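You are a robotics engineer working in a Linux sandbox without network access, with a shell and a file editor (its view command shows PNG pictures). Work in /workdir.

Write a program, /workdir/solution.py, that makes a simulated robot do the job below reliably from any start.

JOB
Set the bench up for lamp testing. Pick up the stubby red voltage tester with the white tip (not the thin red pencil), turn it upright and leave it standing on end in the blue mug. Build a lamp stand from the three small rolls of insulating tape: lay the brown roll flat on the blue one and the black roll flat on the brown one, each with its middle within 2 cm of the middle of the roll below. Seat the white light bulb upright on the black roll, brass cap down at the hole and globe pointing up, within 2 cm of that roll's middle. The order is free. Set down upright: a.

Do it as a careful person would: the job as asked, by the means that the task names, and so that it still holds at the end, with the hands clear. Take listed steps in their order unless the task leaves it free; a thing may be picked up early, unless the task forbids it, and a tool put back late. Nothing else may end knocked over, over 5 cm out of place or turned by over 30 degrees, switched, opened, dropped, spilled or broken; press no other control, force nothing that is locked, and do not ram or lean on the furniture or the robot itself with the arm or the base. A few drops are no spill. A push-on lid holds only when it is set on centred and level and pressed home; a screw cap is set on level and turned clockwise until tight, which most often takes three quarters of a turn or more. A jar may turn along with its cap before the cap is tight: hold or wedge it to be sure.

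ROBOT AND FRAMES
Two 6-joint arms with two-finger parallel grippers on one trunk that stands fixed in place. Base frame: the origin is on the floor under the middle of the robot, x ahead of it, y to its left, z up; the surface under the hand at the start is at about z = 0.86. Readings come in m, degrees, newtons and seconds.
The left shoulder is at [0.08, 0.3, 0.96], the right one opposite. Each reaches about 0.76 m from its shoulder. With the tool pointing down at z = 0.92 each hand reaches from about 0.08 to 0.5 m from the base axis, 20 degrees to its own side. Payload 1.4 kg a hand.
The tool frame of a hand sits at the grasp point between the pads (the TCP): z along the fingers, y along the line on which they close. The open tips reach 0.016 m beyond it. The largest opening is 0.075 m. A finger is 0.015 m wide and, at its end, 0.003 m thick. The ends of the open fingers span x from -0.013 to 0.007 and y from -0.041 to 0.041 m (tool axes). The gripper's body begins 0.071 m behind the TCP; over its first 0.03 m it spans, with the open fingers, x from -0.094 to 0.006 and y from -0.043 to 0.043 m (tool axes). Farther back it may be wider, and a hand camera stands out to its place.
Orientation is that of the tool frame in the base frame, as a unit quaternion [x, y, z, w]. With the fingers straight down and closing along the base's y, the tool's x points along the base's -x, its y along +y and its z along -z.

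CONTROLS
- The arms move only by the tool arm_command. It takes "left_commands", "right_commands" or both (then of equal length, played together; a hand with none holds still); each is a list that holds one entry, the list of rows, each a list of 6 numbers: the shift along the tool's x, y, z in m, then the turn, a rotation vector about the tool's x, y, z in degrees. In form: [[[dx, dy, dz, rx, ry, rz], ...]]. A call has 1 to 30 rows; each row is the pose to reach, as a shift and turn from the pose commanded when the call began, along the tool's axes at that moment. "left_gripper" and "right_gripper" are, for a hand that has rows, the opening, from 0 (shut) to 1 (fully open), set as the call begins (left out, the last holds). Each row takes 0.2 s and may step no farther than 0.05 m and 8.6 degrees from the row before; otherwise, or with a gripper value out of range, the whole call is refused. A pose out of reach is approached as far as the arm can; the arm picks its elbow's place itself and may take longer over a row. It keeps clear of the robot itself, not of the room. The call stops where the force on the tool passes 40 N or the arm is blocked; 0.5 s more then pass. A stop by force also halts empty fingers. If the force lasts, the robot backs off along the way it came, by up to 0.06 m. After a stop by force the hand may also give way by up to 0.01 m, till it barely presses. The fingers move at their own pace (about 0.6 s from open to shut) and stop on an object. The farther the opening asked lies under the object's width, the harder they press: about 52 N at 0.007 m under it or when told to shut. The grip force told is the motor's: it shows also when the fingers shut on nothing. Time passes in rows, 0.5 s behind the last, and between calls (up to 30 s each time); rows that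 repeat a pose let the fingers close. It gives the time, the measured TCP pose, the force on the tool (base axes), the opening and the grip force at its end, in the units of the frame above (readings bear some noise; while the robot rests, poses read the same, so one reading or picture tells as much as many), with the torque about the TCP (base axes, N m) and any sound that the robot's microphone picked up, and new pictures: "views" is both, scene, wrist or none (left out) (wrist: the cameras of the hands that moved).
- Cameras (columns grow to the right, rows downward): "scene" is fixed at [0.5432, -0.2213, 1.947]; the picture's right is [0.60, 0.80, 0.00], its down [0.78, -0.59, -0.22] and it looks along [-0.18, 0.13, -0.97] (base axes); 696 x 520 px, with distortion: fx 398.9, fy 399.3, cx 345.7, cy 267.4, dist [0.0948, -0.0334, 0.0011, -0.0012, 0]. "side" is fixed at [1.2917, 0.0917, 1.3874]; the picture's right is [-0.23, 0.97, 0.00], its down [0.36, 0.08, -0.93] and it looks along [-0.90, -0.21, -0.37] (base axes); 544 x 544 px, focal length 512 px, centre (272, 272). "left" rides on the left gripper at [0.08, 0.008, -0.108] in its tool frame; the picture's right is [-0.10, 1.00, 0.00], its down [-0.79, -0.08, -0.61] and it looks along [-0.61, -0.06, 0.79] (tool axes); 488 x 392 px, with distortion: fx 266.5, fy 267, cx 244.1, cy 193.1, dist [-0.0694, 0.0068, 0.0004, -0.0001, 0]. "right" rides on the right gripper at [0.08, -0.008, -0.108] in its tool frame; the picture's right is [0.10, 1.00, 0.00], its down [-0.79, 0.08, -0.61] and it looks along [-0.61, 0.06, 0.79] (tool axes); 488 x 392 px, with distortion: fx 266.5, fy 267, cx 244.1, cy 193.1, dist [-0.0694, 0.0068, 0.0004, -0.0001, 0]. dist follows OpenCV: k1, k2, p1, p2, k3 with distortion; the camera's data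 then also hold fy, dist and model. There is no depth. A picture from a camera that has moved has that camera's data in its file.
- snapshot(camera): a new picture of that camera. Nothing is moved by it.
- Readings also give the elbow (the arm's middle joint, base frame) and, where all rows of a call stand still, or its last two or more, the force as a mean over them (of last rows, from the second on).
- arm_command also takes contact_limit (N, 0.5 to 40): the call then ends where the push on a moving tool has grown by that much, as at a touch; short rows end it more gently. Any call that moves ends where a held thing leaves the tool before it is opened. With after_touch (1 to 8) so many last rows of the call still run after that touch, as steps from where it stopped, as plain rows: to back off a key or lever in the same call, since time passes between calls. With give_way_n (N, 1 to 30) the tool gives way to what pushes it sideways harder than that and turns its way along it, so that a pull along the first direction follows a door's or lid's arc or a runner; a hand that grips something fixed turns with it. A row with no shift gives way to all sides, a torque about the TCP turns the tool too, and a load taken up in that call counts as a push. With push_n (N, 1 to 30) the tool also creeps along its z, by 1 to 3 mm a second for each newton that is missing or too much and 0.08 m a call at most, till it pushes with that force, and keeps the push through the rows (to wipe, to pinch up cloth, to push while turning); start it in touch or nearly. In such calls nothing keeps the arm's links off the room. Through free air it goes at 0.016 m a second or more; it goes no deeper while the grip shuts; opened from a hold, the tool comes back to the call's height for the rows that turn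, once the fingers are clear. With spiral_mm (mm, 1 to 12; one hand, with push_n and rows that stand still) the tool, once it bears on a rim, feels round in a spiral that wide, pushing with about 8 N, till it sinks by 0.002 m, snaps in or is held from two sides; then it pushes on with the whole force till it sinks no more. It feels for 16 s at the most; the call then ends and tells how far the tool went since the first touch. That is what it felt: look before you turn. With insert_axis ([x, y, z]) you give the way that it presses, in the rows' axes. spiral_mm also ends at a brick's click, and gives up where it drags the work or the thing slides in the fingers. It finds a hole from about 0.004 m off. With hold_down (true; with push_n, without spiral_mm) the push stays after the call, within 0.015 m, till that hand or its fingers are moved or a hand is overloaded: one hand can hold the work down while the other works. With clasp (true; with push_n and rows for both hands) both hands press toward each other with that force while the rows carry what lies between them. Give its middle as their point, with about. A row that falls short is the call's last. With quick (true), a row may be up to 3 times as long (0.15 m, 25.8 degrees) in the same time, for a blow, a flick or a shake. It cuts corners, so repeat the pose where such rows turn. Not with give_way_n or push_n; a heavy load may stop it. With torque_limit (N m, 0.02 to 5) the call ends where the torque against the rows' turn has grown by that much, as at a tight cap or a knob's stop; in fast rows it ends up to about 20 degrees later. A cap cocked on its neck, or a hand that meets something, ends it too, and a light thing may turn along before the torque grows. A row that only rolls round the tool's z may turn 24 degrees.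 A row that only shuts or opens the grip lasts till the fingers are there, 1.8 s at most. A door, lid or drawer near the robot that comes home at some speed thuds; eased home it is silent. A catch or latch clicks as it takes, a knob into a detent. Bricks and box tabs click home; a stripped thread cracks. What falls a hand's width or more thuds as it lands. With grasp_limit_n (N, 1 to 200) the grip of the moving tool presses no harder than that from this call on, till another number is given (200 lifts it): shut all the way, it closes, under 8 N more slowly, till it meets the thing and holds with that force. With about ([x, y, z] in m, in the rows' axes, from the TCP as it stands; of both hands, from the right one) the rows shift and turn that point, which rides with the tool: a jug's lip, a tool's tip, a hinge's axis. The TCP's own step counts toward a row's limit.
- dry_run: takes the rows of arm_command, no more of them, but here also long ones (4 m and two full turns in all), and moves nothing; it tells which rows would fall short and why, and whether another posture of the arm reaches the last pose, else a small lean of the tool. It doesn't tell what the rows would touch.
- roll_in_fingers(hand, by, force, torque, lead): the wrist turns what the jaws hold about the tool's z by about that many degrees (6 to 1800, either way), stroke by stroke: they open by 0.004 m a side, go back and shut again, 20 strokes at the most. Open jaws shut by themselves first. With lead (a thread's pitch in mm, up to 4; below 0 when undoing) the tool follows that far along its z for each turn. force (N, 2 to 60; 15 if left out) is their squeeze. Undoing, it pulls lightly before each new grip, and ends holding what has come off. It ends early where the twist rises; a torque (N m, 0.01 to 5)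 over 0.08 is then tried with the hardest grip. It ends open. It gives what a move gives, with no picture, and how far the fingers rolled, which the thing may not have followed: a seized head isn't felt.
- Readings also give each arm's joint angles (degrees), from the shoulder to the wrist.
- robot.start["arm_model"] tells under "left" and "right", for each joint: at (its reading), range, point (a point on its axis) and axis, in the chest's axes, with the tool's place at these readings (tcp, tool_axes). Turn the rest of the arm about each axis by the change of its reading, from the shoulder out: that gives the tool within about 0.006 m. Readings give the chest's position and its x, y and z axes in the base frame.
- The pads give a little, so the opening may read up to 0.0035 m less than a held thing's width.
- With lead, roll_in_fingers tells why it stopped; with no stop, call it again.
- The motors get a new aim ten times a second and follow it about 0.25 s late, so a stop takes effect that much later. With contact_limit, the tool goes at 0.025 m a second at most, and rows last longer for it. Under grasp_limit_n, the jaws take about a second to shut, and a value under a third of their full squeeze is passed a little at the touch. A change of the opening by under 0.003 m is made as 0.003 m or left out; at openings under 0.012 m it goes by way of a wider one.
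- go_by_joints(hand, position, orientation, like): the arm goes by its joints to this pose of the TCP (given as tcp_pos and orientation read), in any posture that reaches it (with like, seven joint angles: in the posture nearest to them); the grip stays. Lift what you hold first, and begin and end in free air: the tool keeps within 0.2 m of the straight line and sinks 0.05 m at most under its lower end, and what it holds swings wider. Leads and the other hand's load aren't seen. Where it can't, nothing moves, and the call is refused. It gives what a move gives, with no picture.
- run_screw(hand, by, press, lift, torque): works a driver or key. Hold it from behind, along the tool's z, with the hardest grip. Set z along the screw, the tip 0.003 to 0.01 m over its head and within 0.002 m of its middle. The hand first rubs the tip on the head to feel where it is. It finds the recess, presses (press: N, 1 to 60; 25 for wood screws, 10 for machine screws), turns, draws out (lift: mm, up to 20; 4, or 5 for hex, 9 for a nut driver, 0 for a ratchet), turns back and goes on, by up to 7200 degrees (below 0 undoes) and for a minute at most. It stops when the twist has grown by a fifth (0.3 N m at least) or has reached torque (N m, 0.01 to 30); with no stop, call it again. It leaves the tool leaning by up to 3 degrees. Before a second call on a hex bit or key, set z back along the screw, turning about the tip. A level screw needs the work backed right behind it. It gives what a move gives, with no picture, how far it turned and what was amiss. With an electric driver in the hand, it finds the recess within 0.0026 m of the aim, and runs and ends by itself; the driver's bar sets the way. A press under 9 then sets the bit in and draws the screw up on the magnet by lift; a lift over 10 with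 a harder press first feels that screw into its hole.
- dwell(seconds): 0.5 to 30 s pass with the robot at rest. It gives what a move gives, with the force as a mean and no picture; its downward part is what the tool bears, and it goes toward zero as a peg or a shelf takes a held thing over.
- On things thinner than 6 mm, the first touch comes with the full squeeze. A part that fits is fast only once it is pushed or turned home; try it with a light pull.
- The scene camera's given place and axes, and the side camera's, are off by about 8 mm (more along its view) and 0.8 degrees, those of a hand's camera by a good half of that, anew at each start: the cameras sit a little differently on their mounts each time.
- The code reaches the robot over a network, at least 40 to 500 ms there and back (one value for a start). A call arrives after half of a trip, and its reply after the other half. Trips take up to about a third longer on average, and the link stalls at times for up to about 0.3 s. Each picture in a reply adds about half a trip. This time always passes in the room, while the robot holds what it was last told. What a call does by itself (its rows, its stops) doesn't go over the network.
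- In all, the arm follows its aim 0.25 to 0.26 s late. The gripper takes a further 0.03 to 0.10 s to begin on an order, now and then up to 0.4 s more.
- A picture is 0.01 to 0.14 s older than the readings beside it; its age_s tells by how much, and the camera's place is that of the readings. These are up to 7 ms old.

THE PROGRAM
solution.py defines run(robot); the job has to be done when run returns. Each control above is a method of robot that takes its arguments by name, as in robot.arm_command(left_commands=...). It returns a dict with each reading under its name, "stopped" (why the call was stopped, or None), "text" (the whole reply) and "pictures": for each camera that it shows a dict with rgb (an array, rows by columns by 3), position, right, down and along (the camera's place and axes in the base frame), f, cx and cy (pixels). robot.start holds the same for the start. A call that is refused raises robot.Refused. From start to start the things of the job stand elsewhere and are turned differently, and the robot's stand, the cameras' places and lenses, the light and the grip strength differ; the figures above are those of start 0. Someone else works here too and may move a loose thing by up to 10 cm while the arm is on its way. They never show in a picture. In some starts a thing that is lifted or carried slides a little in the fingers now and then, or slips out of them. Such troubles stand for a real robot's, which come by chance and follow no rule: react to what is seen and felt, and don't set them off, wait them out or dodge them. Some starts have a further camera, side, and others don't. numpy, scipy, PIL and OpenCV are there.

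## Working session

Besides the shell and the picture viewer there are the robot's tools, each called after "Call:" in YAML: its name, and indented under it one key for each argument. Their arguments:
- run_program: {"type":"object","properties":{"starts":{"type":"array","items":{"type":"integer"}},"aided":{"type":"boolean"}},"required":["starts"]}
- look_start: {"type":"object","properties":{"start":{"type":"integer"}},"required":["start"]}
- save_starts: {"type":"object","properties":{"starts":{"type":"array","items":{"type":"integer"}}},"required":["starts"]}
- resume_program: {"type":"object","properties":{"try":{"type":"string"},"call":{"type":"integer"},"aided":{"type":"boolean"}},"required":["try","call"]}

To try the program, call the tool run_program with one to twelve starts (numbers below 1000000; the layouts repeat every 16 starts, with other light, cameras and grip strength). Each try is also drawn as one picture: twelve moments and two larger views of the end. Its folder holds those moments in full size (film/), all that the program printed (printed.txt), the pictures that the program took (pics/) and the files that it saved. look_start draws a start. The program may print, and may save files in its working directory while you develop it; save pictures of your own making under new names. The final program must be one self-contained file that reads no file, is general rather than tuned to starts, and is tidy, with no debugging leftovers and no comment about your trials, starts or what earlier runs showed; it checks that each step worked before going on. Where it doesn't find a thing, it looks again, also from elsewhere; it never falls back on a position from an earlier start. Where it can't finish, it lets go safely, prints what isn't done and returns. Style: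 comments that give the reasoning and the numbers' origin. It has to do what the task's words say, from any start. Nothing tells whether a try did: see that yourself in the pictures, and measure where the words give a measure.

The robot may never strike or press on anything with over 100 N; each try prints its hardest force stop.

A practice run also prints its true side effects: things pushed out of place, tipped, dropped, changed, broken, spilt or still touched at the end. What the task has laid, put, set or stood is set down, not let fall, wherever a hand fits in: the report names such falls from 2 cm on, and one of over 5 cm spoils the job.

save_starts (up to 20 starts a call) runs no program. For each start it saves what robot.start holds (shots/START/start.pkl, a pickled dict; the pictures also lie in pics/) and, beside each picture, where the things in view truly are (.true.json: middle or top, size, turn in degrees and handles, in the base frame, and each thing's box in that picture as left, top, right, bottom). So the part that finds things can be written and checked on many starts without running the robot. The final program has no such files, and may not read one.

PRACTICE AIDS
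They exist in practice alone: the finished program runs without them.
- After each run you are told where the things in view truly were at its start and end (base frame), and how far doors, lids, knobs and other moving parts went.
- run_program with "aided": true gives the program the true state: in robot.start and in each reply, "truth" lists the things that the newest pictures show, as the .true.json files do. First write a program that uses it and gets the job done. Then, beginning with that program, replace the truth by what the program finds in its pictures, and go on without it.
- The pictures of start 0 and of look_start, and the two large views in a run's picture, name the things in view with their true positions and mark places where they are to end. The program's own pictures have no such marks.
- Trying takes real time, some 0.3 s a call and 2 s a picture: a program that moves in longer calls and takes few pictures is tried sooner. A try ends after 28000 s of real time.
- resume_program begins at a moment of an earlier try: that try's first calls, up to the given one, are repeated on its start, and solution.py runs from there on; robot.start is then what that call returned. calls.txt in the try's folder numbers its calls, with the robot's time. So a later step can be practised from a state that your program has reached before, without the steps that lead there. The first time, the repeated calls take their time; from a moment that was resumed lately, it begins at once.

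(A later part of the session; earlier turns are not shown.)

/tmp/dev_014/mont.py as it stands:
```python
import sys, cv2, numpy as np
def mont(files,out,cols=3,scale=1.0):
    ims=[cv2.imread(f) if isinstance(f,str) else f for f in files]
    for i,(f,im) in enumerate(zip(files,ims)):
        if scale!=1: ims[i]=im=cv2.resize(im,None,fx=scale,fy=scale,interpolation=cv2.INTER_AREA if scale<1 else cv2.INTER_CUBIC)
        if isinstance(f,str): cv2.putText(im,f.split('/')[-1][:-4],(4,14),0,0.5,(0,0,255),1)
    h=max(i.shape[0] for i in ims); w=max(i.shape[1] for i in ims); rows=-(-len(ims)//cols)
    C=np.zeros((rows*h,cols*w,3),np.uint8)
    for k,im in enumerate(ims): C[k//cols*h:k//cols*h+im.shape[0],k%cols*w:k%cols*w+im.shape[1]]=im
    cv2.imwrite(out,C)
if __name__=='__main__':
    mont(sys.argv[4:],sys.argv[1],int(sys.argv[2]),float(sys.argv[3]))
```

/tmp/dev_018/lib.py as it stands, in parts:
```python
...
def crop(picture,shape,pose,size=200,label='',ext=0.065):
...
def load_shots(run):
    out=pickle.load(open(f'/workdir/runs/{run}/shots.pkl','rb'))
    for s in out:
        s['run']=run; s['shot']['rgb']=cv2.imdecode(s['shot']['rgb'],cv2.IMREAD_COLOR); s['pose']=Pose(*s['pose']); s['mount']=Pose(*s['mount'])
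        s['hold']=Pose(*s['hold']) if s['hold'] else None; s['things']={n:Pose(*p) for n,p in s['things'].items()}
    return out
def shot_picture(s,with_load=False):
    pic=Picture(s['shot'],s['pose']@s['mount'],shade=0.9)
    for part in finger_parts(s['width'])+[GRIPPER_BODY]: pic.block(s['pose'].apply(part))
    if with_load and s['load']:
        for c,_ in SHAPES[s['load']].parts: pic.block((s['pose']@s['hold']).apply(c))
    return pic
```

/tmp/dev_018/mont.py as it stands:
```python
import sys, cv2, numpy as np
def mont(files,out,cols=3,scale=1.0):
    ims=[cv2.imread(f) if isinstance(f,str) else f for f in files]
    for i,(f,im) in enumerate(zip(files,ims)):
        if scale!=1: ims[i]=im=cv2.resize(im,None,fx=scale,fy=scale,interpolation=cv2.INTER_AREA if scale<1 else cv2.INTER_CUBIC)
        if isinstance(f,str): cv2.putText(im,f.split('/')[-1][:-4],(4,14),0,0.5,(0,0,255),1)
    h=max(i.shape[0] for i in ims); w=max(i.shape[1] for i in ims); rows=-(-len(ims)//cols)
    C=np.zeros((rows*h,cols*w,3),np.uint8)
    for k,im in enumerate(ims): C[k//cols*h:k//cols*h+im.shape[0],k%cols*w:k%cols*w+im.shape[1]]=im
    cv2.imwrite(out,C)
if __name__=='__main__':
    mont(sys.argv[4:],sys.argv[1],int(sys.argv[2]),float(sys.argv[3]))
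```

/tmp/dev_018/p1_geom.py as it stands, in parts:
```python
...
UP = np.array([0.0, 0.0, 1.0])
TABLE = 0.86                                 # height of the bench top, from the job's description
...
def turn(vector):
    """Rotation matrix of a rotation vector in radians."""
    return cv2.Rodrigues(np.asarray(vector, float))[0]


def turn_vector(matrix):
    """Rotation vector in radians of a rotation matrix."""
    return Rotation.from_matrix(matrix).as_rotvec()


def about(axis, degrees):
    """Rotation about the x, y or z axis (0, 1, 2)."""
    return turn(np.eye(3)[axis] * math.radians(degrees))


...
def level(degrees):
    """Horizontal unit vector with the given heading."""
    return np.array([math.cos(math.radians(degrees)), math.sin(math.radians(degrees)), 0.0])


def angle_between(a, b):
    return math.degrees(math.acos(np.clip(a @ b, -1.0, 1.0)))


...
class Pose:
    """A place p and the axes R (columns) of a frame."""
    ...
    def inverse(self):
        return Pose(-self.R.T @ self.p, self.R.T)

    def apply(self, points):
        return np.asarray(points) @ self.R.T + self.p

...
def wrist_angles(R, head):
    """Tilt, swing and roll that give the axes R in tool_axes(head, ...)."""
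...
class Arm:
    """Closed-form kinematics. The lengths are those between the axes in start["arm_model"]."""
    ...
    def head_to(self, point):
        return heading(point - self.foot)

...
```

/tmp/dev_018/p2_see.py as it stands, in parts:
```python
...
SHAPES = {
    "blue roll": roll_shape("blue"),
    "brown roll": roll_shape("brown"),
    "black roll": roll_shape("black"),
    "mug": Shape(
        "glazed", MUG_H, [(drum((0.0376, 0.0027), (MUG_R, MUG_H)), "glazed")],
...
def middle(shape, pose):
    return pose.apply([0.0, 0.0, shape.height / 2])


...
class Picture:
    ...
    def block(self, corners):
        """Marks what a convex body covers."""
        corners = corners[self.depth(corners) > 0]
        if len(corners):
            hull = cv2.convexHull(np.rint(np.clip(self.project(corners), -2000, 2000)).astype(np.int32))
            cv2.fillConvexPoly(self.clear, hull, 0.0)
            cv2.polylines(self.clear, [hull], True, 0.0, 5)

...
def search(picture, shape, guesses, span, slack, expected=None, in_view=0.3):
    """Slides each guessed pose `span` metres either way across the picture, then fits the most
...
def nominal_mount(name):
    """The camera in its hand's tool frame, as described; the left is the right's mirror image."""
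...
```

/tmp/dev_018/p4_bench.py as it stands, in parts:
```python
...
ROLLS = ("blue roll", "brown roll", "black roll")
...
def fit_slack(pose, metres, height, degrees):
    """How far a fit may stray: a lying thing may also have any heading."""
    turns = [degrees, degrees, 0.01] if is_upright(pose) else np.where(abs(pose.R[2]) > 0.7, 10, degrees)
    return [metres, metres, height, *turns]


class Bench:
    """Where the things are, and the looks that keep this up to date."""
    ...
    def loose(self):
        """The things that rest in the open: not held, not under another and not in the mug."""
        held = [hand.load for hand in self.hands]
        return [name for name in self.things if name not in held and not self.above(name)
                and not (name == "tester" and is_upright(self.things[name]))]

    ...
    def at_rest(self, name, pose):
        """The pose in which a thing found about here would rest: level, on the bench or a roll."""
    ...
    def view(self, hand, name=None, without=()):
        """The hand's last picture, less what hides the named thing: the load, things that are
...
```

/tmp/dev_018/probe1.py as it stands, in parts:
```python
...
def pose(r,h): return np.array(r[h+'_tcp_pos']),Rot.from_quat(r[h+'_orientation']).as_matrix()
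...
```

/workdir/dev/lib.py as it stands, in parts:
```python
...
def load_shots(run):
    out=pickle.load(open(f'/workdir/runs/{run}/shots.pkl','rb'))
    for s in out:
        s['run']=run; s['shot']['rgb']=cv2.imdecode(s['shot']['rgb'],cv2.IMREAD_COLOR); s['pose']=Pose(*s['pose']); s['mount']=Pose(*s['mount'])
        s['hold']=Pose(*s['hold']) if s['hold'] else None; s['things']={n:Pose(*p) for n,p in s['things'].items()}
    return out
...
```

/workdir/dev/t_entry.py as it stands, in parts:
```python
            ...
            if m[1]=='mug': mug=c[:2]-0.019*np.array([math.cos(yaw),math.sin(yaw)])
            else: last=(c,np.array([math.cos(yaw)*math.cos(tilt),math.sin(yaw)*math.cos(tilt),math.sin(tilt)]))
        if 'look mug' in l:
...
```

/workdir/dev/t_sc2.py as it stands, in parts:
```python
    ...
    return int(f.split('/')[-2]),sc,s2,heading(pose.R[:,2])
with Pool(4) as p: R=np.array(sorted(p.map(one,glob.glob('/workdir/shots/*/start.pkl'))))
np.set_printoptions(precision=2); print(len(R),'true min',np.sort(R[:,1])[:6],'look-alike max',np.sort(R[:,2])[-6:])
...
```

```bash
cd /workdir/dev; cat > t_entry2.py <<'E'
from lib import *
import re
ims=[]
for run in ['014_start26','020_start1770','016_start90','015_start67','018_start146','017_start94','016_start89','016_start83','016_start91','018_start128']:
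    T={}; mug=None
    for l in open(f'/workdir/runs/{run}/log.txt',errors='ignore'):
        m=re.search(r'\[(\d+) .*TRUTH (\w+).*?\[(.*?)\] yaw (\S+) tilt (\S+)',l)
        if m and m[2]=='voltage': T[int(m[1])]=(np.array(eval(m[3])),float(m[4]),float(m[5]))
        if m and m[2]=='mug' and (mug is None or not any(t[0][2]>1 for t in T.values())): mug=np.array(eval(m[3]))-0.019*level(float(m[4]))
    print(run)
    for s in load_shots(run):
        if s['tag']=='look' and s['name']=='mug' and s['load']=='tester':
            t=T[max(k for k in T if k<=s['n'])]; P=s['pose']@s['hold']; c=middle(SHAPES['tester'],P)
            believed=middle(SHAPES['mug'],s['things']['mug'])-c; true=mug-t[0]
            ax=level(t[1])*math.cos(math.radians(t[2]))+UP*math.sin(math.radians(t[2]))
            pic=shot_picture(s,True)
            print('  ',s['n'],'mug seen minus true',1000*(believed-true),'axis err',np.degrees(np.cross(ax,P.R[:,2])),'tool tilt',round(angle_between(s['pose'].R[:,2],-UP)),'cam z',round(1000*(pic.pose.p[2]-TABLE)))
            if c[2]>0.98: ims.append(crop(pic,SHAPES['mug'],s['things']['mug'],300,run[4:]+' '+str(s['n'])))
mont(ims,'../v/mugfit.png',5)
E
python t_entry2.py
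```

```text
014_start26
   24 mug seen minus true [-7.9 -5.6 -3.3] axis err [ 2.2 -0.7 -0.9] tool tilt 51 cam z 204
   32 mug seen minus true [ 0.   0.6 -0. ] axis err [ -7.7 -10.9  -0.1] tool tilt 81 cam z 66
020_start1770
   23 mug seen minus true [-6.1 -5.2 -4.8] axis err [ 3.1 -0.1 -1.3] tool tilt 52 cam z 204
   31 mug seen minus true [ 0.3 -0.3 -0.7] axis err [ -8.8 -10.1  -0.1] tool tilt 81 cam z 62
016_start90
   38 mug seen minus true [-0.7 -6.3 -0.9] axis err [ 4.2  2.  -1.4] tool tilt 48 cam z 212
   46 mug seen minus true [-4.3 -8.2  1.5] axis err [-10.3 -10.4  -0.3] tool tilt 76 cam z 82
015_start67
   62 mug seen minus true [ 0.5  3.  -5.8] axis err [ 1.3  0.6 -0.4] tool tilt 53 cam z 189
   74 mug seen minus true [-1.9 -0.4 -1.1] axis err [ -8.7 -11.3  -0. ] tool tilt 82 cam z 62
018_start146
   25 mug seen minus true [-2.5 -0.3  7. ] axis err [-15.9 -19.2  -0.4] tool tilt 58 cam z 324
   32 mug seen minus true [-1.8  2.5  8.8] axis err [-14.9  -2.1  -0.1] tool tilt 54 cam z 265
017_start94
   81 mug seen minus true [ 1.7 -1.5 -2.5] axis err [ 1.6  4.5 -0.7] tool tilt 43 cam z 214
   90 mug seen minus true [ 2.1 -2.1 -1.2] axis err [ 0.6  3.5 -0. ] tool tilt 73 cam z 74
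016_start89
   49 mug seen minus true [ 2.1  1.3 -2.2] axis err [ 0.7  1.5 -0.1] tool tilt 43 cam z 211
   58 mug seen minus true [ 9.6 -1.  -8.8] axis err [0.4 0.8 0. ] tool tilt 72 cam z 85
016_start83
   49 mug seen minus true [-2.8 -1.2 -4.6] axis err [ 1.5 -0.3 -0.6] tool tilt 52 cam z 187
   57 mug seen minus true [  3.2  -2.2 -11.4] axis err [ -7.4 -10.9  -0.1] tool tilt 80 cam z 71
016_start91
   73 mug seen minus true [ 6.2  1.1 -2.1] axis err [ 0.4  2.  -0.1] tool tilt 42 cam z 214
   80 mug seen minus true [-0.1  0.5  5.2] axis err [ 1.8  3.9 -0. ] tool tilt 68 cam z 87
018_start128
   49 mug seen minus true [ 3.7 -4.1  1. ] axis err [0.2 1.7 0.3] tool tilt 42 cam z 219
   56 mug seen minus true [ 1.6 -2.1  3.8] axis err [0.9 4.  0.3] tool tilt 70 cam z 88
```

View /workdir/v/mugfit.png

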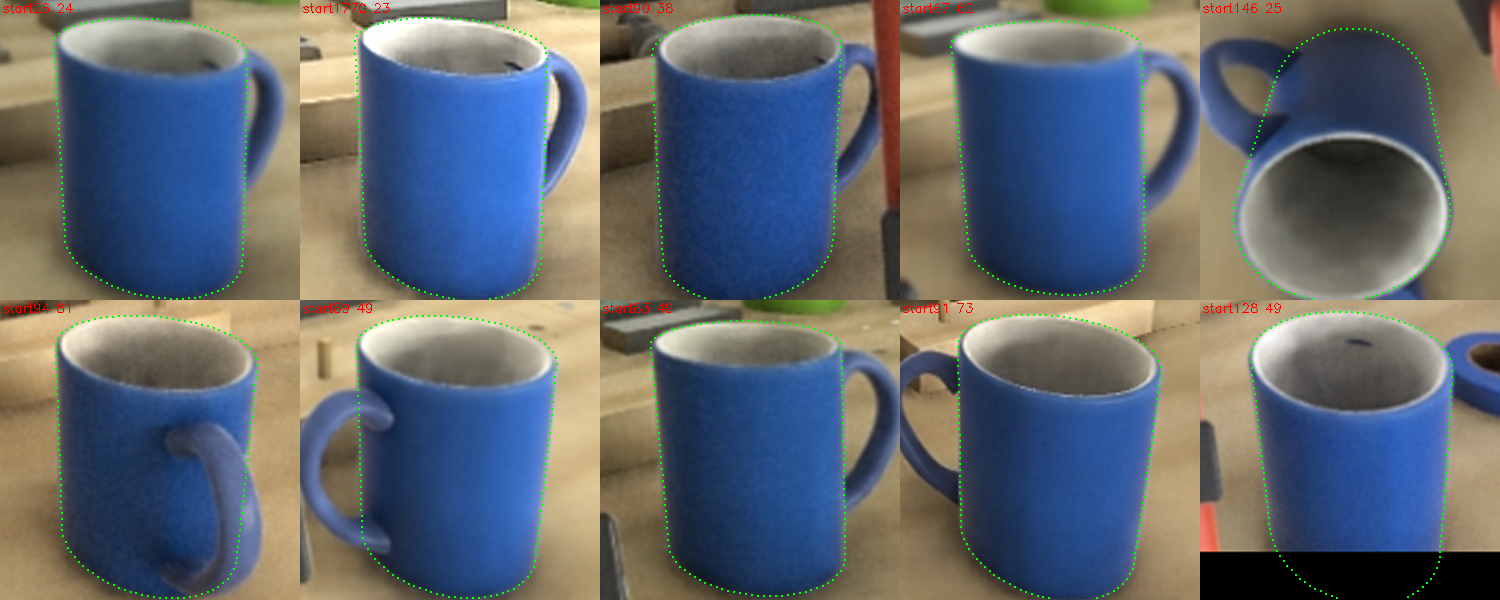

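```bash
cd /workdir/dev; sed -i 's/math.cos(yaw)\*math.cos(tilt),math.sin(yaw)\*math.cos(tilt)/math.cos(yaw)*abs(math.cos(tilt)),math.sin(yaw)*abs(math.cos(tilt))/' t_entry.py; python t_entry.py; sed -i 's/level(t\[1\])\*math.cos(math.radians(t\[2\]))/level(t[1])*abs(math.cos(math.radians(t[2])))/' t_entry2.py; python t_entry2.py | head -15; grep -ah "look mug" ../runs/01[4-8]_*/log.txt | wc -l
```

```text
014_start26 out -9 side -12 dist 289 [  58.9 -130.5  251.1] 0.71
020_start1770 out -7 side -12 dist 286 [  60.1 -119.1  253.5] 0.71
016_start90 out 1 side -13 dist 270 [ 29.   80.4 255.8] 0.76
017_start94 out 11 side -2 dist 252 [  52.3 -129.   210. ] 0.83
016_start89 out 10 side 4 dist 251 [  46.  -118.9  216.4] 0.85
016_start91 out 7 side 6 dist 239 [  65.9 -120.2  195.6] 0.84
014_start59 out 8 side 4 dist 242 [  48.2 -111.6  209.2] 0.86
018_start128 out 7 side 4 dist 215 [ 83.5 -97.5 172.2] 0.85
016_start98 out -4 side -6 dist 250 [-72.5  -6.2 238.7] 0.76
020_start1702 out -1 side -7 dist 252 [ 41.5  82.5 234.7] 0.85
014_start63 out 4 side -6 dist 231 [145.5 -86.9 156.5] 0.54
018_start112 out 5 side 4 dist 212 [  84.1 -101.8  166.4] 0.84
017_start95 out -3 side -6 dist 245 [  89.6 -110.1  200.1] 0.77
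017_start93 out 6 side -1 dist 260 [ 12.1  77.1 248.1] 0.96
37 mean [ 1.7 -1.9] sd [4.6 4.6]
014_start26
   24 mug seen minus true [-7.9 -5.6 -3.3] axis err [ 2.2 -0.7 -0.9] tool tilt 51 cam z 204
   32 mug seen minus true [ 0.   0.6 -0. ] axis err [-0.  -1.8  0.1] tool tilt 81 cam z 66
020_start1770
   23 mug seen minus true [-6.1 -5.2 -4.8] axis err [ 3.1 -0.1 -1.3] tool tilt 52 cam z 204
   31 mug seen minus true [ 0.3 -0.3 -0.7] axis err [ 1.  -0.3  0.1] tool tilt 81 cam z 62
016_start90
   38 mug seen minus true [-0.7 -6.3 -0.9] axis err [ 4.2  2.  -1.4] tool tilt 48 cam z 212
   46 mug seen minus true [-4.3 -8.2  1.5] axis err [3.9 0.3 0.3] tool tilt 76 cam z 82
015_start67
   62 mug seen minus true [ 0.5  3.  -5.8] axis err [ 1.3  0.6 -0.4] tool tilt 53 cam z 189
   74 mug seen minus true [-1.9 -0.4 -1.1] axis err [ 0.1 -0.5  0. ] tool tilt 82 cam z 62
018_start146
   25 mug seen minus true [-2.5 -0.3  7. ] axis err [ 1.6 -1.1  0.4] tool tilt 58 cam z 324
   32 mug seen minus true [-1.8  2.5  8.8] axis err [ 2.9 -0.5  0.1] tool tilt 54 cam z 265
72
```

```bash
cd /workdir/dev; cat t_joint.py t_joint2.py | head -40; for r in 014_start26 016_start90 020_start1770 016_start89 017_start94; do echo $r; grep -a "look tester\|look mug" ../runs/$r/log.txt | sed 's/moved.*shift/shift/' | cut -c1-110 | tail -3; done
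```

```text
import pickle,numpy as np,cv2
W,H=240,200
ims=[]
for run in ('007_start9','007_start3'):
    L=pickle.load(open(f'../runs/{run}/log.pkl','rb'))
    for k in range(3):
        row=[]
        for j in range(6):
            im=np.full((H,W,3),255,np.uint8)
            cv2.line(im,(0,H//2),(W,H//2),(200,200,200)); cv2.line(im,(W//2,0),(W//2,H),(200,200,200))
            for e in (-2,-1,1,2): cv2.line(im,(0,int(H/2-e*35)),(W,int(H/2-e*35)),(235,235,235))
            for a,b in zip(L,L[1:]):
                if b['tag']==(k,'rand'):
                    x=b['q'][j]-a['meas'][j]; y=b['q'][j]-b['meas'][j]
                    sp=abs(b['q'][j]-b['q0'][j])/b['n']
                    cv2.circle(im,(int(W/2+x*18),int(H/2-y*35)),2,(255,0,0) if sp<0.4 else (0,140,0) if sp<1 else (0,0,255),-1)
            cv2.putText(im,f'{run[4:]} k{k} j{j}',(3,12),0,0.4,(0,0,0)); cv2.rectangle(im,(0,0),(W-1,H-1),(0,0,0)); row.append(im)
        ims.append(np.hstack(row))
cv2.imwrite('../v/joint.png',np.vstack(ims))
import pickle,numpy as np
np.set_printoptions(precision=2,suppress=True,linewidth=170)
for run in ('007_start9','007_start3'):
    L=pickle.load(open(f'../runs/{run}/log.pkl','rb'))
    for k in range(3):
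        out=[]
        for j in range(6):
            xy=np.array([(b['q'][j]-a['meas'][j],b['q'][j]-b['meas'][j]) for a,b in zip(L,L[1:]) if b['tag']==(k,'rand')])
            mv=xy[:,0]-xy[:,1]; up=xy[mv>0.3,1]; dn=xy[mv<-0.3,1]
            out.append(f'{(np.median(up)-np.median(dn))/2:.2f}({(np.median(up)+np.median(dn))/2:+.2f})')
        print(run,k,*out)
014_start26
[18 40] look tester shift [-8.1 -5.7  2.1] twist [ 2.2 -1.2  0. ] scores  tes:0.54 blu:0.00 bla:0.00 mug:0.00
[24 50] look mug shift [-13.5   0.4   9.4] twist [-0.6 -2.4  0.1] scores  mug:0.71 blu:0.00 bla:0.00
[32 62] look mug shift [-24.4  -4.3   8. ] twist [-2.3 -3.1  2.6] scores  mug:0.51 blu:0.00 bro:0.00 bla:0.00 
016_start90
[32 75] look tester shift [-6.9  3.2  2.6] twist [ 2.1 -0.5 -0.1] scores  tes:0.60 blu:0.00 bla:0.00 mug:0.00
[38 86] look mug shift [-11.9   3.9   6.2] twist [ 0.6 -1.2  0.1] scores  mug:0.76 blu:0.39 bro:0.00 bla:0.00
[46 99] look mug shift [-11.9   3.9   6.2] twist [ 0.6 -1.2  0.1] scores  mug:0.35
020_start1770
[17 37] look tester shift [11.1  8.7  1.8] twist [ 2.6 -1.5  0.2] scores  tes:0.56 blu:0.00 bla:0.00 mug:0.00
[23 48] look mug shift [ 9.3  9.9 10.4] twist [ 0.3 -2.6 -0.6] scores  mug:0.71 blu:0.04 bla:0.00
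[31 59] look mug shift [-0.5  5.2  8.1] twist [-1.8 -2.9  1.2] scores  mug:0.50 blu:0.00 bro:0.00 bla:0.00 bul
016_start89
[43 115] look tester shift [-6.9 -1.1 -2.5] twist [ 0.6  3.5 -1.1] scores  tes:0.63 blu:0.00 bla:0.00 mug:0.00
[49 127] look mug shift [ -7.1   2.4 -12. ] twist [ 1.8  3.5 -0.1] scores  mug:0.85 bla:0.00
[58 142] look mug shift [ -7.1   2.4 -12. ] twist [ 1.8  3.5 -0.1] scores  mug:0.43
017_start94
[75 221] look tester shift [ 4.2 -0.8 -1.3] twist [ 2.4  1.3 -2.2] scores  tes:0.59 bla:0.00 mug:0.00
[81 232] look mug shift [ 3.6  2.9 -5.2] twist [ 3.   1.3 -1.2] scores  mug:0.83 bla:0.00
[90 246] look mug shift [ 7.1  1.7 -8.7] twist [ 1.3  0.6 -1.2] scores  mug:0.58 blu:0.00 bro:0.00 bla:0.00 bu
```

```bash
cd /workdir/dev; nproc; cat > t_cache.py <<'E'
from lib import *
from multiprocessing import Pool
import re,types
def one(run):
    T={}; M={}
    for l in open(f'/workdir/runs/{run}/log.txt',errors='ignore'):
        m=re.search(r'\[(\d+) .*TRUTH (\w+).*?\[(.*?)\] yaw (\S+) tilt (\S+)',l)
        if m and m[2]=='voltage': T[int(m[1])]=(np.array(eval(m[3])),float(m[4]),float(m[5]))
        if m and m[2]=='mug': M[int(m[1])]=np.array(eval(m[3]))-0.019*level(float(m[4]))
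    out=[]
    for s in load_shots(run):
        if s['tag']!='look': continue
        d=s['shot']; reading=Pose(d['position'],np.array([d['right'],d['down'],d['along']]).T)@nominal_mount(s['hand']).inverse()
        hand=types.SimpleNamespace(pose=s['pose'],load=s['load'],hold=s['hold'],picture=lambda:shot_picture(s))
        b=Bench(None,[hand]); b.things=dict(s['things']); pic=b.view(hand,s['name']); seen={}
        for n in [s['name']]+[o for o in b.loose() if o!=s['name'] and np.linalg.norm(b.things[o].p-pic.pose.p)<0.4]:
            k=b.things[n]; pose,sc=search(pic,SHAPES[n],[k],0.009,fit_slack(k,0.015,0.015,3.5),k)
            if sc>(0.45 if n==s['name'] else 0.7): seen[n]=s['pose'].inverse()@pose
        f=lambda p:(p.p,p.R)
        out.append(dict(n=s['n'],hand=s['hand'],name=s['name'],load=s['load'],hold=s['hold'] and f(s['hold']),reading=f(reading),things={n:f(p) for n,p in s['things'].items()},seen={n:f(p) for n,p in seen.items()},
            tester=T and T[max(k for k in T if k<=s['n'])],mug=M and M[max(k for k in M if k<=s['n'])]))
    return run,out
runs=[f.split('/')[-2] for f in sorted(glob.glob('/workdir/runs/0[12]*/shots.pkl')) if int(f.split('/')[-2][:3])>=12]
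cv2.setNumThreads(1)
with Pool(4) as p: pickle.dump(dict(p.map(one,runs,1)),open('/tmp/looks.pkl','wb'))
print(len(runs))
E
time OMP_NUM_THREADS=1 python t_cache.py
```

```text
2
48
real	0m37.545s
user	1m6.073s
sys	0m3.293s
```

```bash
cd /workdir/dev; cat > t_replay.py <<'E'
from lib import *
import types
D=pickle.load(open('/tmp/looks.pkl','rb')); st=pickle.load(open(sorted(glob.glob('/workdir/shots/*/start.pkl'))[0],'rb'))
ARMS={n:Arm(st,n) for n in('left','right')}
class H:
    def __init__(s,name,o):
        s.arm=ARMS[name]; s.o=o; s.e=np.zeros(6); s.doubt=np.diag([o['s0']]*3+[math.radians(3)]*3)**2; s.at=None; s.load=None
    def frame(s):
        r=s.reading; head=s.arm.head_to(r.p)
        return about(2,head)@about(1,-s.o['follow']*wrist_angles(r.R,head)[0])
    def J(s,point):
        F=s.frame(); lever=point-s.reading.apply(-s.o['piv']*Arm.WRIST_TO_TCP)
        return np.block([[np.eye(3),np.cross(F.T,lever).T],[np.zeros((3,3)),F]])
    @property
    def pose(s):
        d=s.J(s.reading.p)@s.e; return Pose(s.reading.p+d[:3],turn(d[3:])@s.reading.R)
    def grow(s):
        if s.at:
            mv=np.linalg.norm(s.reading.p-s.at.p); tn=np.linalg.norm(turn_vector(s.reading.R@s.at.R.T)); a,b=s.o['qs'],s.o['qt']
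            s.doubt=s.doubt+np.diag([a*min(0.002+0.025*mv+0.008*tn,0.008)]*3+[b*min(0.005+0.03*mv+0.03*tn,0.04)]*3)**2
        s.at=s.reading
def replay(o):
    entry=[]; far=[]; near=[]; tilts=[]
    for run,L in D.items():
        hs={n:H(n,o) for n in ARMS}; b=Bench(None,list(hs.values())); last={}; prev=None
        for s in L:
            h=hs[s['hand']]; name=s['name']; log={n:Pose(*p) for n,p in s['things'].items()}; fresh=set()
            for n,p in log.items():
                if n not in last or np.linalg.norm(last[n].p-p.p)>0.008: b.things[n]=p; fresh.add(n)
            last=log
            for x in hs.values(): x.load=None
            h.load=s['load']; h.reading=Pose(*s['reading']); mv=np.linalg.norm(h.reading.p-h.at.p) if h.at else None; h.grow()
            if name=='mug' and s['load']=='tester' and prev==('mug',s['hand']) and s['tester'] and 0.945<s['tester'][0][2]<0.975:
                t=s['tester']; ax=level(t[1])*abs(math.cos(math.radians(t[2])))+UP*math.sin(math.radians(t[2]))
                err=(b.things['mug'].p-(h.pose@Pose(*s['hold'])).apply([0,0,0.03]))-(s['mug']-0.047*UP-(t[0]-0.0445*ax))
                entry.append((run,1000*about(2,-h.arm.head_to(h.reading.p))@err))
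            prev=(name,s['hand'])
            if name not in s['seen']: continue
            seen={n:h.pose@Pose(*p) for n,p in s['seen'].items()}
            if mv is not None and name not in fresh:
                miss=1000*about(2,-h.arm.head_to(h.reading.p))@(middle(SHAPES[name],seen[name])-middle(SHAPES[name],b.things[name]))
                (far if mv>0.15 else near if mv>0.04 else []).append(miss)
                if mv>0.04 and name in ROLLS: tilts.append(angle_between(seen[name].R[:,2],UP))
            step=np.zeros(6)
            for n,pose in seen.items():
                sh=SHAPES[n]; c=middle(sh,pose); miss=middle(sh,b.things[n])-c; J=h.J(c); dist=np.linalg.norm(c-h.pose.p)
                tilt=np.cross(pose.R@b.at_rest(n,pose).R.T@UP,UP)
                for rows,val,er in [(J[3:5],tilt[:2],math.radians(sh.tilt_error+5*dist)),(J[2:3],miss[2:],0.002+0.02*dist),(J[:2],miss[:2],0.002+0.02*dist)]:
                    su=val-rows@step; W=np.linalg.inv(rows@h.doubt@rows.T+er**2*np.eye(len(rows)))
                    if su@W@su<3.2**2: K=h.doubt@rows.T@W; step,h.doubt=step+K@su,h.doubt-K@rows@h.doubt
            h.e=h.e+step; pose=h.pose@Pose(*s['seen'][name]); rest=b.at_rest(name,pose); rise=middle(SHAPES[name],rest)[2]-middle(SHAPES[name],pose)[2]
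            if abs(rise)<0.012: h.e[2]+=rise; pose=rest
            b.things[name]=pose
    E=np.array([e for _,e in entry]); rms=lambda a:np.sqrt((np.clip(np.array(a),-25,25)**2).mean(0))
    print(o,'entry',len(E),rms(E),'max %.1f'%np.hypot(*E.T[:2]).max(),'far',rms(far),'near',rms(near),'tilt %.2f'%rms(tilts))
    return entry
if __name__=='__main__':
    base=dict(follow=0,piv=0,qs=1,qt=1,s0=0.015)
    for ch in [{},dict(follow=1),dict(piv=1),dict(follow=1,piv=1),dict(follow=1,piv=1.4),dict(follow=1,piv=1,qt=0.5),dict(follow=1,piv=1,qt=0.5,qs=0.6),dict(follow=1,piv=1,qt=0.3,qs=0.6),dict(follow=1,piv=1.4,qt=0.5,qs=0.6)]: replay({**base,**ch})
E
time python t_replay.py
```

```text
{'follow': 0, 'piv': 0, 'qs': 1, 'qt': 1, 's0': 0.015} entry 48 [6.1 4.5 6.3] max 17.0 far [4.  4.9 4.6] near [1.8 2.6 1.7] tilt 1.10
{'follow': 1, 'piv': 0, 'qs': 1, 'qt': 1, 's0': 0.015} entry 48 [6.1 3.6 6.3] max 16.1 far [4.1 4.9 4.4] near [1.8 2.6 1.7] tilt 1.10
{'follow': 0, 'piv': 1, 'qs': 1, 'qt': 1, 's0': 0.015} entry 48 [5.5 4.8 5.8] max 18.4 far [4.4 4.9 3.9] near [1.8 3.  1.7] tilt 1.10
{'follow': 1, 'piv': 1, 'qs': 1, 'qt': 1, 's0': 0.015} entry 48 [5.3 2.8 5.6] max 18.0 far [4.5 4.8 3.8] near [1.8 2.5 1.6] tilt 1.10
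{'follow': 1, 'piv': 1.4, 'qs': 1, 'qt': 1, 's0': 0.015} entry 48 [5.3 2.7 5.5] max 19.3 far [5.  4.9 3.8] near [1.9 2.5 1.7] tilt 1.10
{'follow': 1, 'piv': 1, 'qs': 1, 'qt': 0.5, 's0': 0.015} entry 48 [5.8 3.1 5.6] max 17.9 far [4.2 4.7 3.8] near [1.8 2.5 1.7] tilt 1.05
{'follow': 1, 'piv': 1, 'qs': 0.6, 'qt': 0.5, 's0': 0.015} entry 48 [5.4 2.9 5.6] max 16.8 far [4.  4.3 3.8] near [1.8 2.5 1.7] tilt 1.05
{'follow': 1, 'piv': 1, 'qs': 0.6, 'qt': 0.3, 's0': 0.015} entry 48 [5.7 3.1 5.6] max 16.6 far [3.9 4.2 3.7] near [1.8 2.5 1.7] tilt 1.01
{'follow': 1, 'piv': 1.4, 'qs': 0.6, 'qt': 0.5, 's0': 0.015} entry 48 [5.4 2.8 5.5] max 18.0 far [4.3 4.4 3.8] near [1.8 2.5 1.7] tilt 1.05
real	0m12.944s
user	0m12.889s
sys	0m0.062s
```

```bash
cd /workdir/dev; cat > t_replay2.py <<'E'
from t_replay import *
base=dict(follow=0,piv=0,qs=1,qt=1,s0=0.015)
A=replay(base); B=replay({**base,'follow':1,'piv':1,'qs':0.8,'qt':0.8})
for (r,a),(_,b) in sorted(zip(A,B),key=lambda x:-max(np.hypot(*x[0][1][:2]),np.hypot(*x[1][1][:2])))[:16]: print(r,int(r.split('start')[1])%16,a,b)
print('mean',np.mean([a for _,a in A],0),np.mean([a for _,a in B],0))
E
python t_replay2.py
```

```text
{'follow': 0, 'piv': 0, 'qs': 1, 'qt': 1, 's0': 0.015} entry 48 [6.1 4.5 6.3] max 17.0 far [4.  4.9 4.6] near [1.8 2.6 1.7] tilt 1.10
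{'follow': 1, 'piv': 1, 'qs': 0.8, 'qt': 0.8, 's0': 0.015} entry 48 [5.3 2.8 5.6] max 17.6 far [4.2 4.5 3.8] near [1.8 2.5 1.7] tilt 1.08
016_start81 1 [14.3 -3.6  1.1] [17.4 -2.7 -2.3]
017_start93 13 [16.7 -3.1 -2.1] [14.8 -1.  -0.7]
014_start26 10 [-10.1 -10.3  -4.9] [-6.8 -4.  -7.4]
018_start128 0 [11.6  5.8 -1.9] [10.9  4.9 -2.5]
017_start94 14 [12.3 -1.5 -5.2] [ 9.3 -0.7 -3.8]
020_start1770 10 [ -6.2 -10.5  -3.6] [-1.5 -1.7 -5.8]
016_start90 10 [  0.7 -11.9   0.8] [-0.1 -6.8 -2.3]
016_start91 11 [10.3  5.1 -7.6] [ 5.3  0.5 -4.5]
016_start89 9 [10.2  3.9 -9.7] [ 4.4  0.4 -5.7]
018_start112 0 [10.   4.5 -2. ] [ 9.2  3.2 -3.1]
014_start59 11 [ 7.3  5.  -9.4] [ 5.2  2.8 -5.4]
017_start92 12 [ 6.9 -1.2 -1. ] [ 8.6 -0.8 -3.5]
016_start80 0 [ 7.1  4.7 -3.3] [ 6.3  2.6 -3.1]
012_start16 0 [ 8.   3.  -3.6] [ 7.7  1.1 -3.8]
016_start88 8 [ 8.   2.4 -8.1] [ 1.4  1.4 -3.8]
012_start26 10 [-4.5 -7.1 -5.6] [-0.8 -1.1 -7.8]
mean [ 3.1 -1.8 -4.6] [ 2.9 -0.6 -4.5]
```

```bash
cd /workdir; for r in 016_start81 017_start93 018_start128; do echo $r; grep -a "look mug\|TRUTH voltage\|TRUTH mug\|hold tester\|release tester" runs/$r/log.txt | cut -c1-175 | tail -14 | head -11; done
```

```text
016_start81
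[94 265] hold tester True pad in thing [  3.1  -0.2 104.3] lean 85.2 side 0.1 w 23.3
[96 269]       TRUTH voltage [0.525, 0.202, 1.034] yaw -11.0 tilt 51 [0.969, 1.099]
[97 270] hold tester True pad in thing [  2.9   0.  104.6] lean 86.1 side 0.0 w 23.3
[97 270] look mug moved 2.0 at [592.2  75.3 860. ] rel [ 88.  -98.7 212.2] shift [-4.6  9.   2.9] twist [-1.3 -2.6 -0.9] scores  mug:0.67 bla:0.00
[98 273]       TRUTH voltage [0.595, 0.063, 1.057] yaw -26.0 tilt 82 [0.981, 1.133]
[102 277] hold tester False pad in thing [  2.9   0.  104.6] lean 86.1 side 0.0 w 23.3
[105 282]       TRUTH voltage [0.596, 0.063, 0.961] yaw -28.0 tilt 82 [0.885, 1.037]
[106 283] look mug moved 9.8 at [600.3  69.9 861.5] rel [119.6   2.5  34. ] shift [-6.7  8.4 -2.1] twist [-1.4 -2.6 -0.7] scores  mug:0.46 blu:0.00 bla:0.00
[107 284]       TRUTH voltage [0.606, 0.059, 0.953] yaw -29.0 tilt 82 [0.877, 1.029]
[108 286]       TRUTH voltage [0.61, 0.058, 0.953] yaw -29.0 tilt 82 [0.878, 1.029]
[109 287]       TRUTH voltage [0.611, 0.058, 0.944] yaw -30.0 tilt 82 [0.868, 1.02]
017_start93
[42 98] hold tester True pad in thing [  4.7   0.1 105.2] lean 81.2 side -0.4 w 23.4
[44 104]       TRUTH voltage [0.41, 0.031, 1.021] yaw -34.0 tilt 53 [0.954, 1.087]
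[45 104] hold tester False pad in thing [  4.7   0.1 105.2] lean 81.2 side -0.4 w 23.4
[45 104] look mug moved 3.5 at [582.4 -14.7 860. ] rel [ 12.1  77.1 248.1] shift [-8.6 -3.4 -6.6] twist [0.2 2.1 1.8] scores  mug:0.96 bla:0.46
[46 108]       TRUTH voltage [0.595, -0.016, 1.048] yaw -19.0 tilt 84 [0.972, 1.124]
[48 110]       TRUTH voltage [0.599, -0.018, 1.05] yaw -18.0 tilt 84 [0.974, 1.126]
[49 111] hold tester False pad in thing [  4.7   0.1 105.2] lean 81.2 side -0.4 w 23.4
[52 116]       TRUTH voltage [0.6, -0.017, 0.957] yaw -18.0 tilt 84 [0.881, 1.033]
[53 117] look mug moved 9.1 at [590.4 -19.  861.8] rel [114.4   0.5  38.9] shift [ -7.7  -3.9 -15.6] twist [0.3 1.7 1.9] scores  mug:0.51 blu:0.52 bla:0.00 bul:0.51
[54 118]       TRUTH voltage [0.607, -0.022, 0.954] yaw -16.0 tilt 84 [0.878, 1.03]
[55 120]       TRUTH voltage [0.608, -0.022, 0.945] yaw -16.0 tilt 84 [0.869, 1.021]
018_start128
[27 62]   release tester foot [450.9 220.5 870. ] F [2.6, 0.5, 3.5]
[46 99] hold tester True pad in thing [  4.1   0.1 105.5] lean 80.2 side -0.5 w 23.2
[48 105]       TRUTH voltage [0.488, 0.167, 1.021] yaw -19.0 tilt 53 [0.954, 1.087]
[49 106] hold tester True pad in thing [  3.7   0.2 105.6] lean 80.4 side -0.6 w 23.2
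[49 106] look mug moved 1.8 at [542.6  79.2 860. ] rel [ 83.5 -97.5 172.2] shift [ 8.4 14.7 -5.2] twist [ 2.1  0.2 -4.7] scores  mug:0.85
[50 110]       TRUTH voltage [0.543, 0.068, 1.054] yaw -44.0 tilt 83 [0.978, 1.13]
[52 112] hold tester False pad in thing [  3.7   0.2 105.6] lean 80.4 side -0.6 w 23.2
[55 118]       TRUTH voltage [0.544, 0.067, 0.958] yaw -44.0 tilt 83 [0.881, 1.034]
[56 119] look mug moved 0.5 at [542.1  79.3 860. ] rel [121.8  -3.8  34.1] shift [ 16.5  12.8 -10.3] twist [ 3.9  3.2 -5.5] scores  mug:0.58 blu:0.49 bro:0.32 bla:0.00
[57 120]       TRUTH voltage [0.539, 0.069, 0.948] yaw -40.0 tilt 86 [0.872, 1.024]
[58 122]       TRUTH voltage [0.538, 0.068, 0.956] yaw -41.0 tilt 86 [0.88, 1.032]
```

```bash
cd /workdir/dev; cat > t_entry3.py <<'E'
from t_replay import *
R=[]
for run,L in D.items():
    if int(run[:3])<14: continue
    S={s['n']:s for s in pickle.load(open(f'/workdir/runs/{run}/shots.pkl','rb')) if s['tag']=='look'}
    for s in L:
        if s['name']=='mug' and s['load']=='tester' and s['tester'] and 0.945<s['tester'][0][2]<0.975:
            t=s['tester']; ax=level(t[1])*abs(math.cos(math.radians(t[2])))+UP*math.sin(math.radians(t[2])); P=Pose(*S[s['n']]['pose'])
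            err=(Pose(*s['things']['mug']).p-(P@Pose(*s['hold'])).apply([0,0,0.03]))-(s['mug']-0.047*UP-(t[0]-0.0445*ax))
            R.append(1000*about(2,-ARMS[s['hand']].head_to(P.p))@err)
R=np.array(R); print(len(R),'after the inside look: rms',np.sqrt((R**2).mean(0)),'mean',R.mean(0),'worst',np.sort(np.hypot(*R.T[:2]))[-6:])
base=dict(follow=1,piv=1,qs=0.8,qt=0.8,s0=0.015)
B=np.array([e for r,e in replay(base) if r not in('016_start81','017_start93') and int(r[:3])>=14]); print(len(B),'before it, new model: rms',np.sqrt((B**2).mean(0)),'mean',B.mean(0),'worst',np.sort(np.hypot(*B.T[:2]))[-6:])
E
python t_entry3.py; grep -n "shift\b\|twist\|doubt\|\.yaw\|correct(" p3_hand.py p4_bench.py p5_plan.py p6_job.py debug.py | cut -c1-170
```

```text
37 after the inside look: rms [4.8 2.8 4.8] mean [ 2.4 -1.2 -1. ] worst [ 7.2  7.5 10.3 11.9 14.  15.1]
{'follow': 1, 'piv': 1, 'qs': 0.8, 'qt': 0.8, 's0': 0.015} entry 48 [5.3 2.8 5.6] max 17.6 far [4.2 4.5 3.8] near [1.8 2.5 1.7] tilt 1.08
35 before it, new model: rms [4.4 3.  5.8] mean [ 2.5 -0.8 -4.6] worst [ 7.2  7.8  8.6  9.3  9.8 12. ]
p3_hand.py:37:    `shift` and `twist`, which each look at known things brings up to date."""
p3_hand.py:46:        self.shift, self.twist = np.zeros(3), np.zeros(3)
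p3_hand.py:48:        self.doubt, self.doubt_at = np.diag([0.015] * 3 + [math.radians(3)] * 3) ** 2, self.reading
p3_hand.py:74:    def grow_doubt(self):
p3_hand.py:77:        moved = np.linalg.norm(self.reading.p - self.doubt_at.p)
p3_hand.py:78:        turned = np.linalg.norm(turn_vector(self.reading.R @ self.doubt_at.R.T))
p3_hand.py:81:        self.doubt, self.doubt_at = self.doubt + np.diag([metres] * 3 + [radians] * 3) ** 2, self.reading
p3_hand.py:84:        """The twist comes from the joints, so it turns with the arm's first axis."""
p3_hand.py:89:        return Pose(self.reading.p + self.shift, turn(self.yaw(self.reading) @ self.twist) @ self.reading.R)
p3_hand.py:93:        return Pose(pose.p - self.shift, turn(-self.yaw(pose) @ self.twist) @ pose.R)
p3_hand.py:95:    def correct(self, shift, twist):
p3_hand.py:96:        self.shift = self.shift + shift
p3_hand.py:97:        self.twist = self.twist + self.yaw(self.reading).T @ twist
p3_hand.py:184:        self.grow_doubt()
p4_bench.py:132:        The hands may have aligned themselves by that place, so their doubt grows, most along the miss."""
p4_bench.py:141:                hand.doubt = hand.doubt + np.diag([0.008, 0.008, 0, 0, 0, 0]) ** 2 + np.outer(miss, miss) / 9
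p4_bench.py:213:        shift, twist = (math.sqrt(hand.doubt.diagonal()[axes].max()) for axes in (slice(3), slice(3, 5)))
p4_bench.py:214:        error = np.clip(leeway + math.hypot(shift, twist * np.linalg.norm(known.p - hand.pose.p)), 0.005, 0.014)
p4_bench.py:216:        slack = fit_slack(known, 1.6 * error, 1.6 * error, 1.2 + math.degrees(twist))
p4_bench.py:255:        shift = (noted[seen[-1]].p - self.things[seen[-1]].p) * (len(seen) > 1)
p4_bench.py:257:            self.things[name] = Pose([*(self.things[name].p + shift)[:2], noted[name].p[2]])
p4_bench.py:258:        hand.correct(shift, np.zeros(3))
p4_bench.py:259:        self.accept(hand, pile[0], self.things[pile[0]].shifted(shift))
p4_bench.py:271:        """Kalman update of the hand's shift and twist: the things seen should be level, at their
p4_bench.py:285:                weight = np.linalg.inv(rows @ hand.doubt @ rows.T + error ** 2 * np.eye(len(rows)))
p4_bench.py:287:                    gain = hand.doubt @ rows.T @ weight
p4_bench.py:288:                    step, hand.doubt = step + gain @ surprise, hand.doubt - gain @ rows @ hand.doubt
p4_bench.py:289:        hand.correct(step[:3], step[3:])
p4_bench.py:296:            hand.correct(rise * UP, np.zeros(3))
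p6_job.py:162:        hand.load, hand.hold, self.taken = name, hold, (pose, hand.pose, hand.shift, hand.twist)
p6_job.py:279:        hand.shift, hand.twist = alignment
debug.py:46:    _log('look',name,'moved',None if r is None else round(1000*r,1),'at',_mm(b.things[name].p),'rel',_mm((h.pose.inverse()@b.things[name]).p),'shift',_mm(h.sh
```

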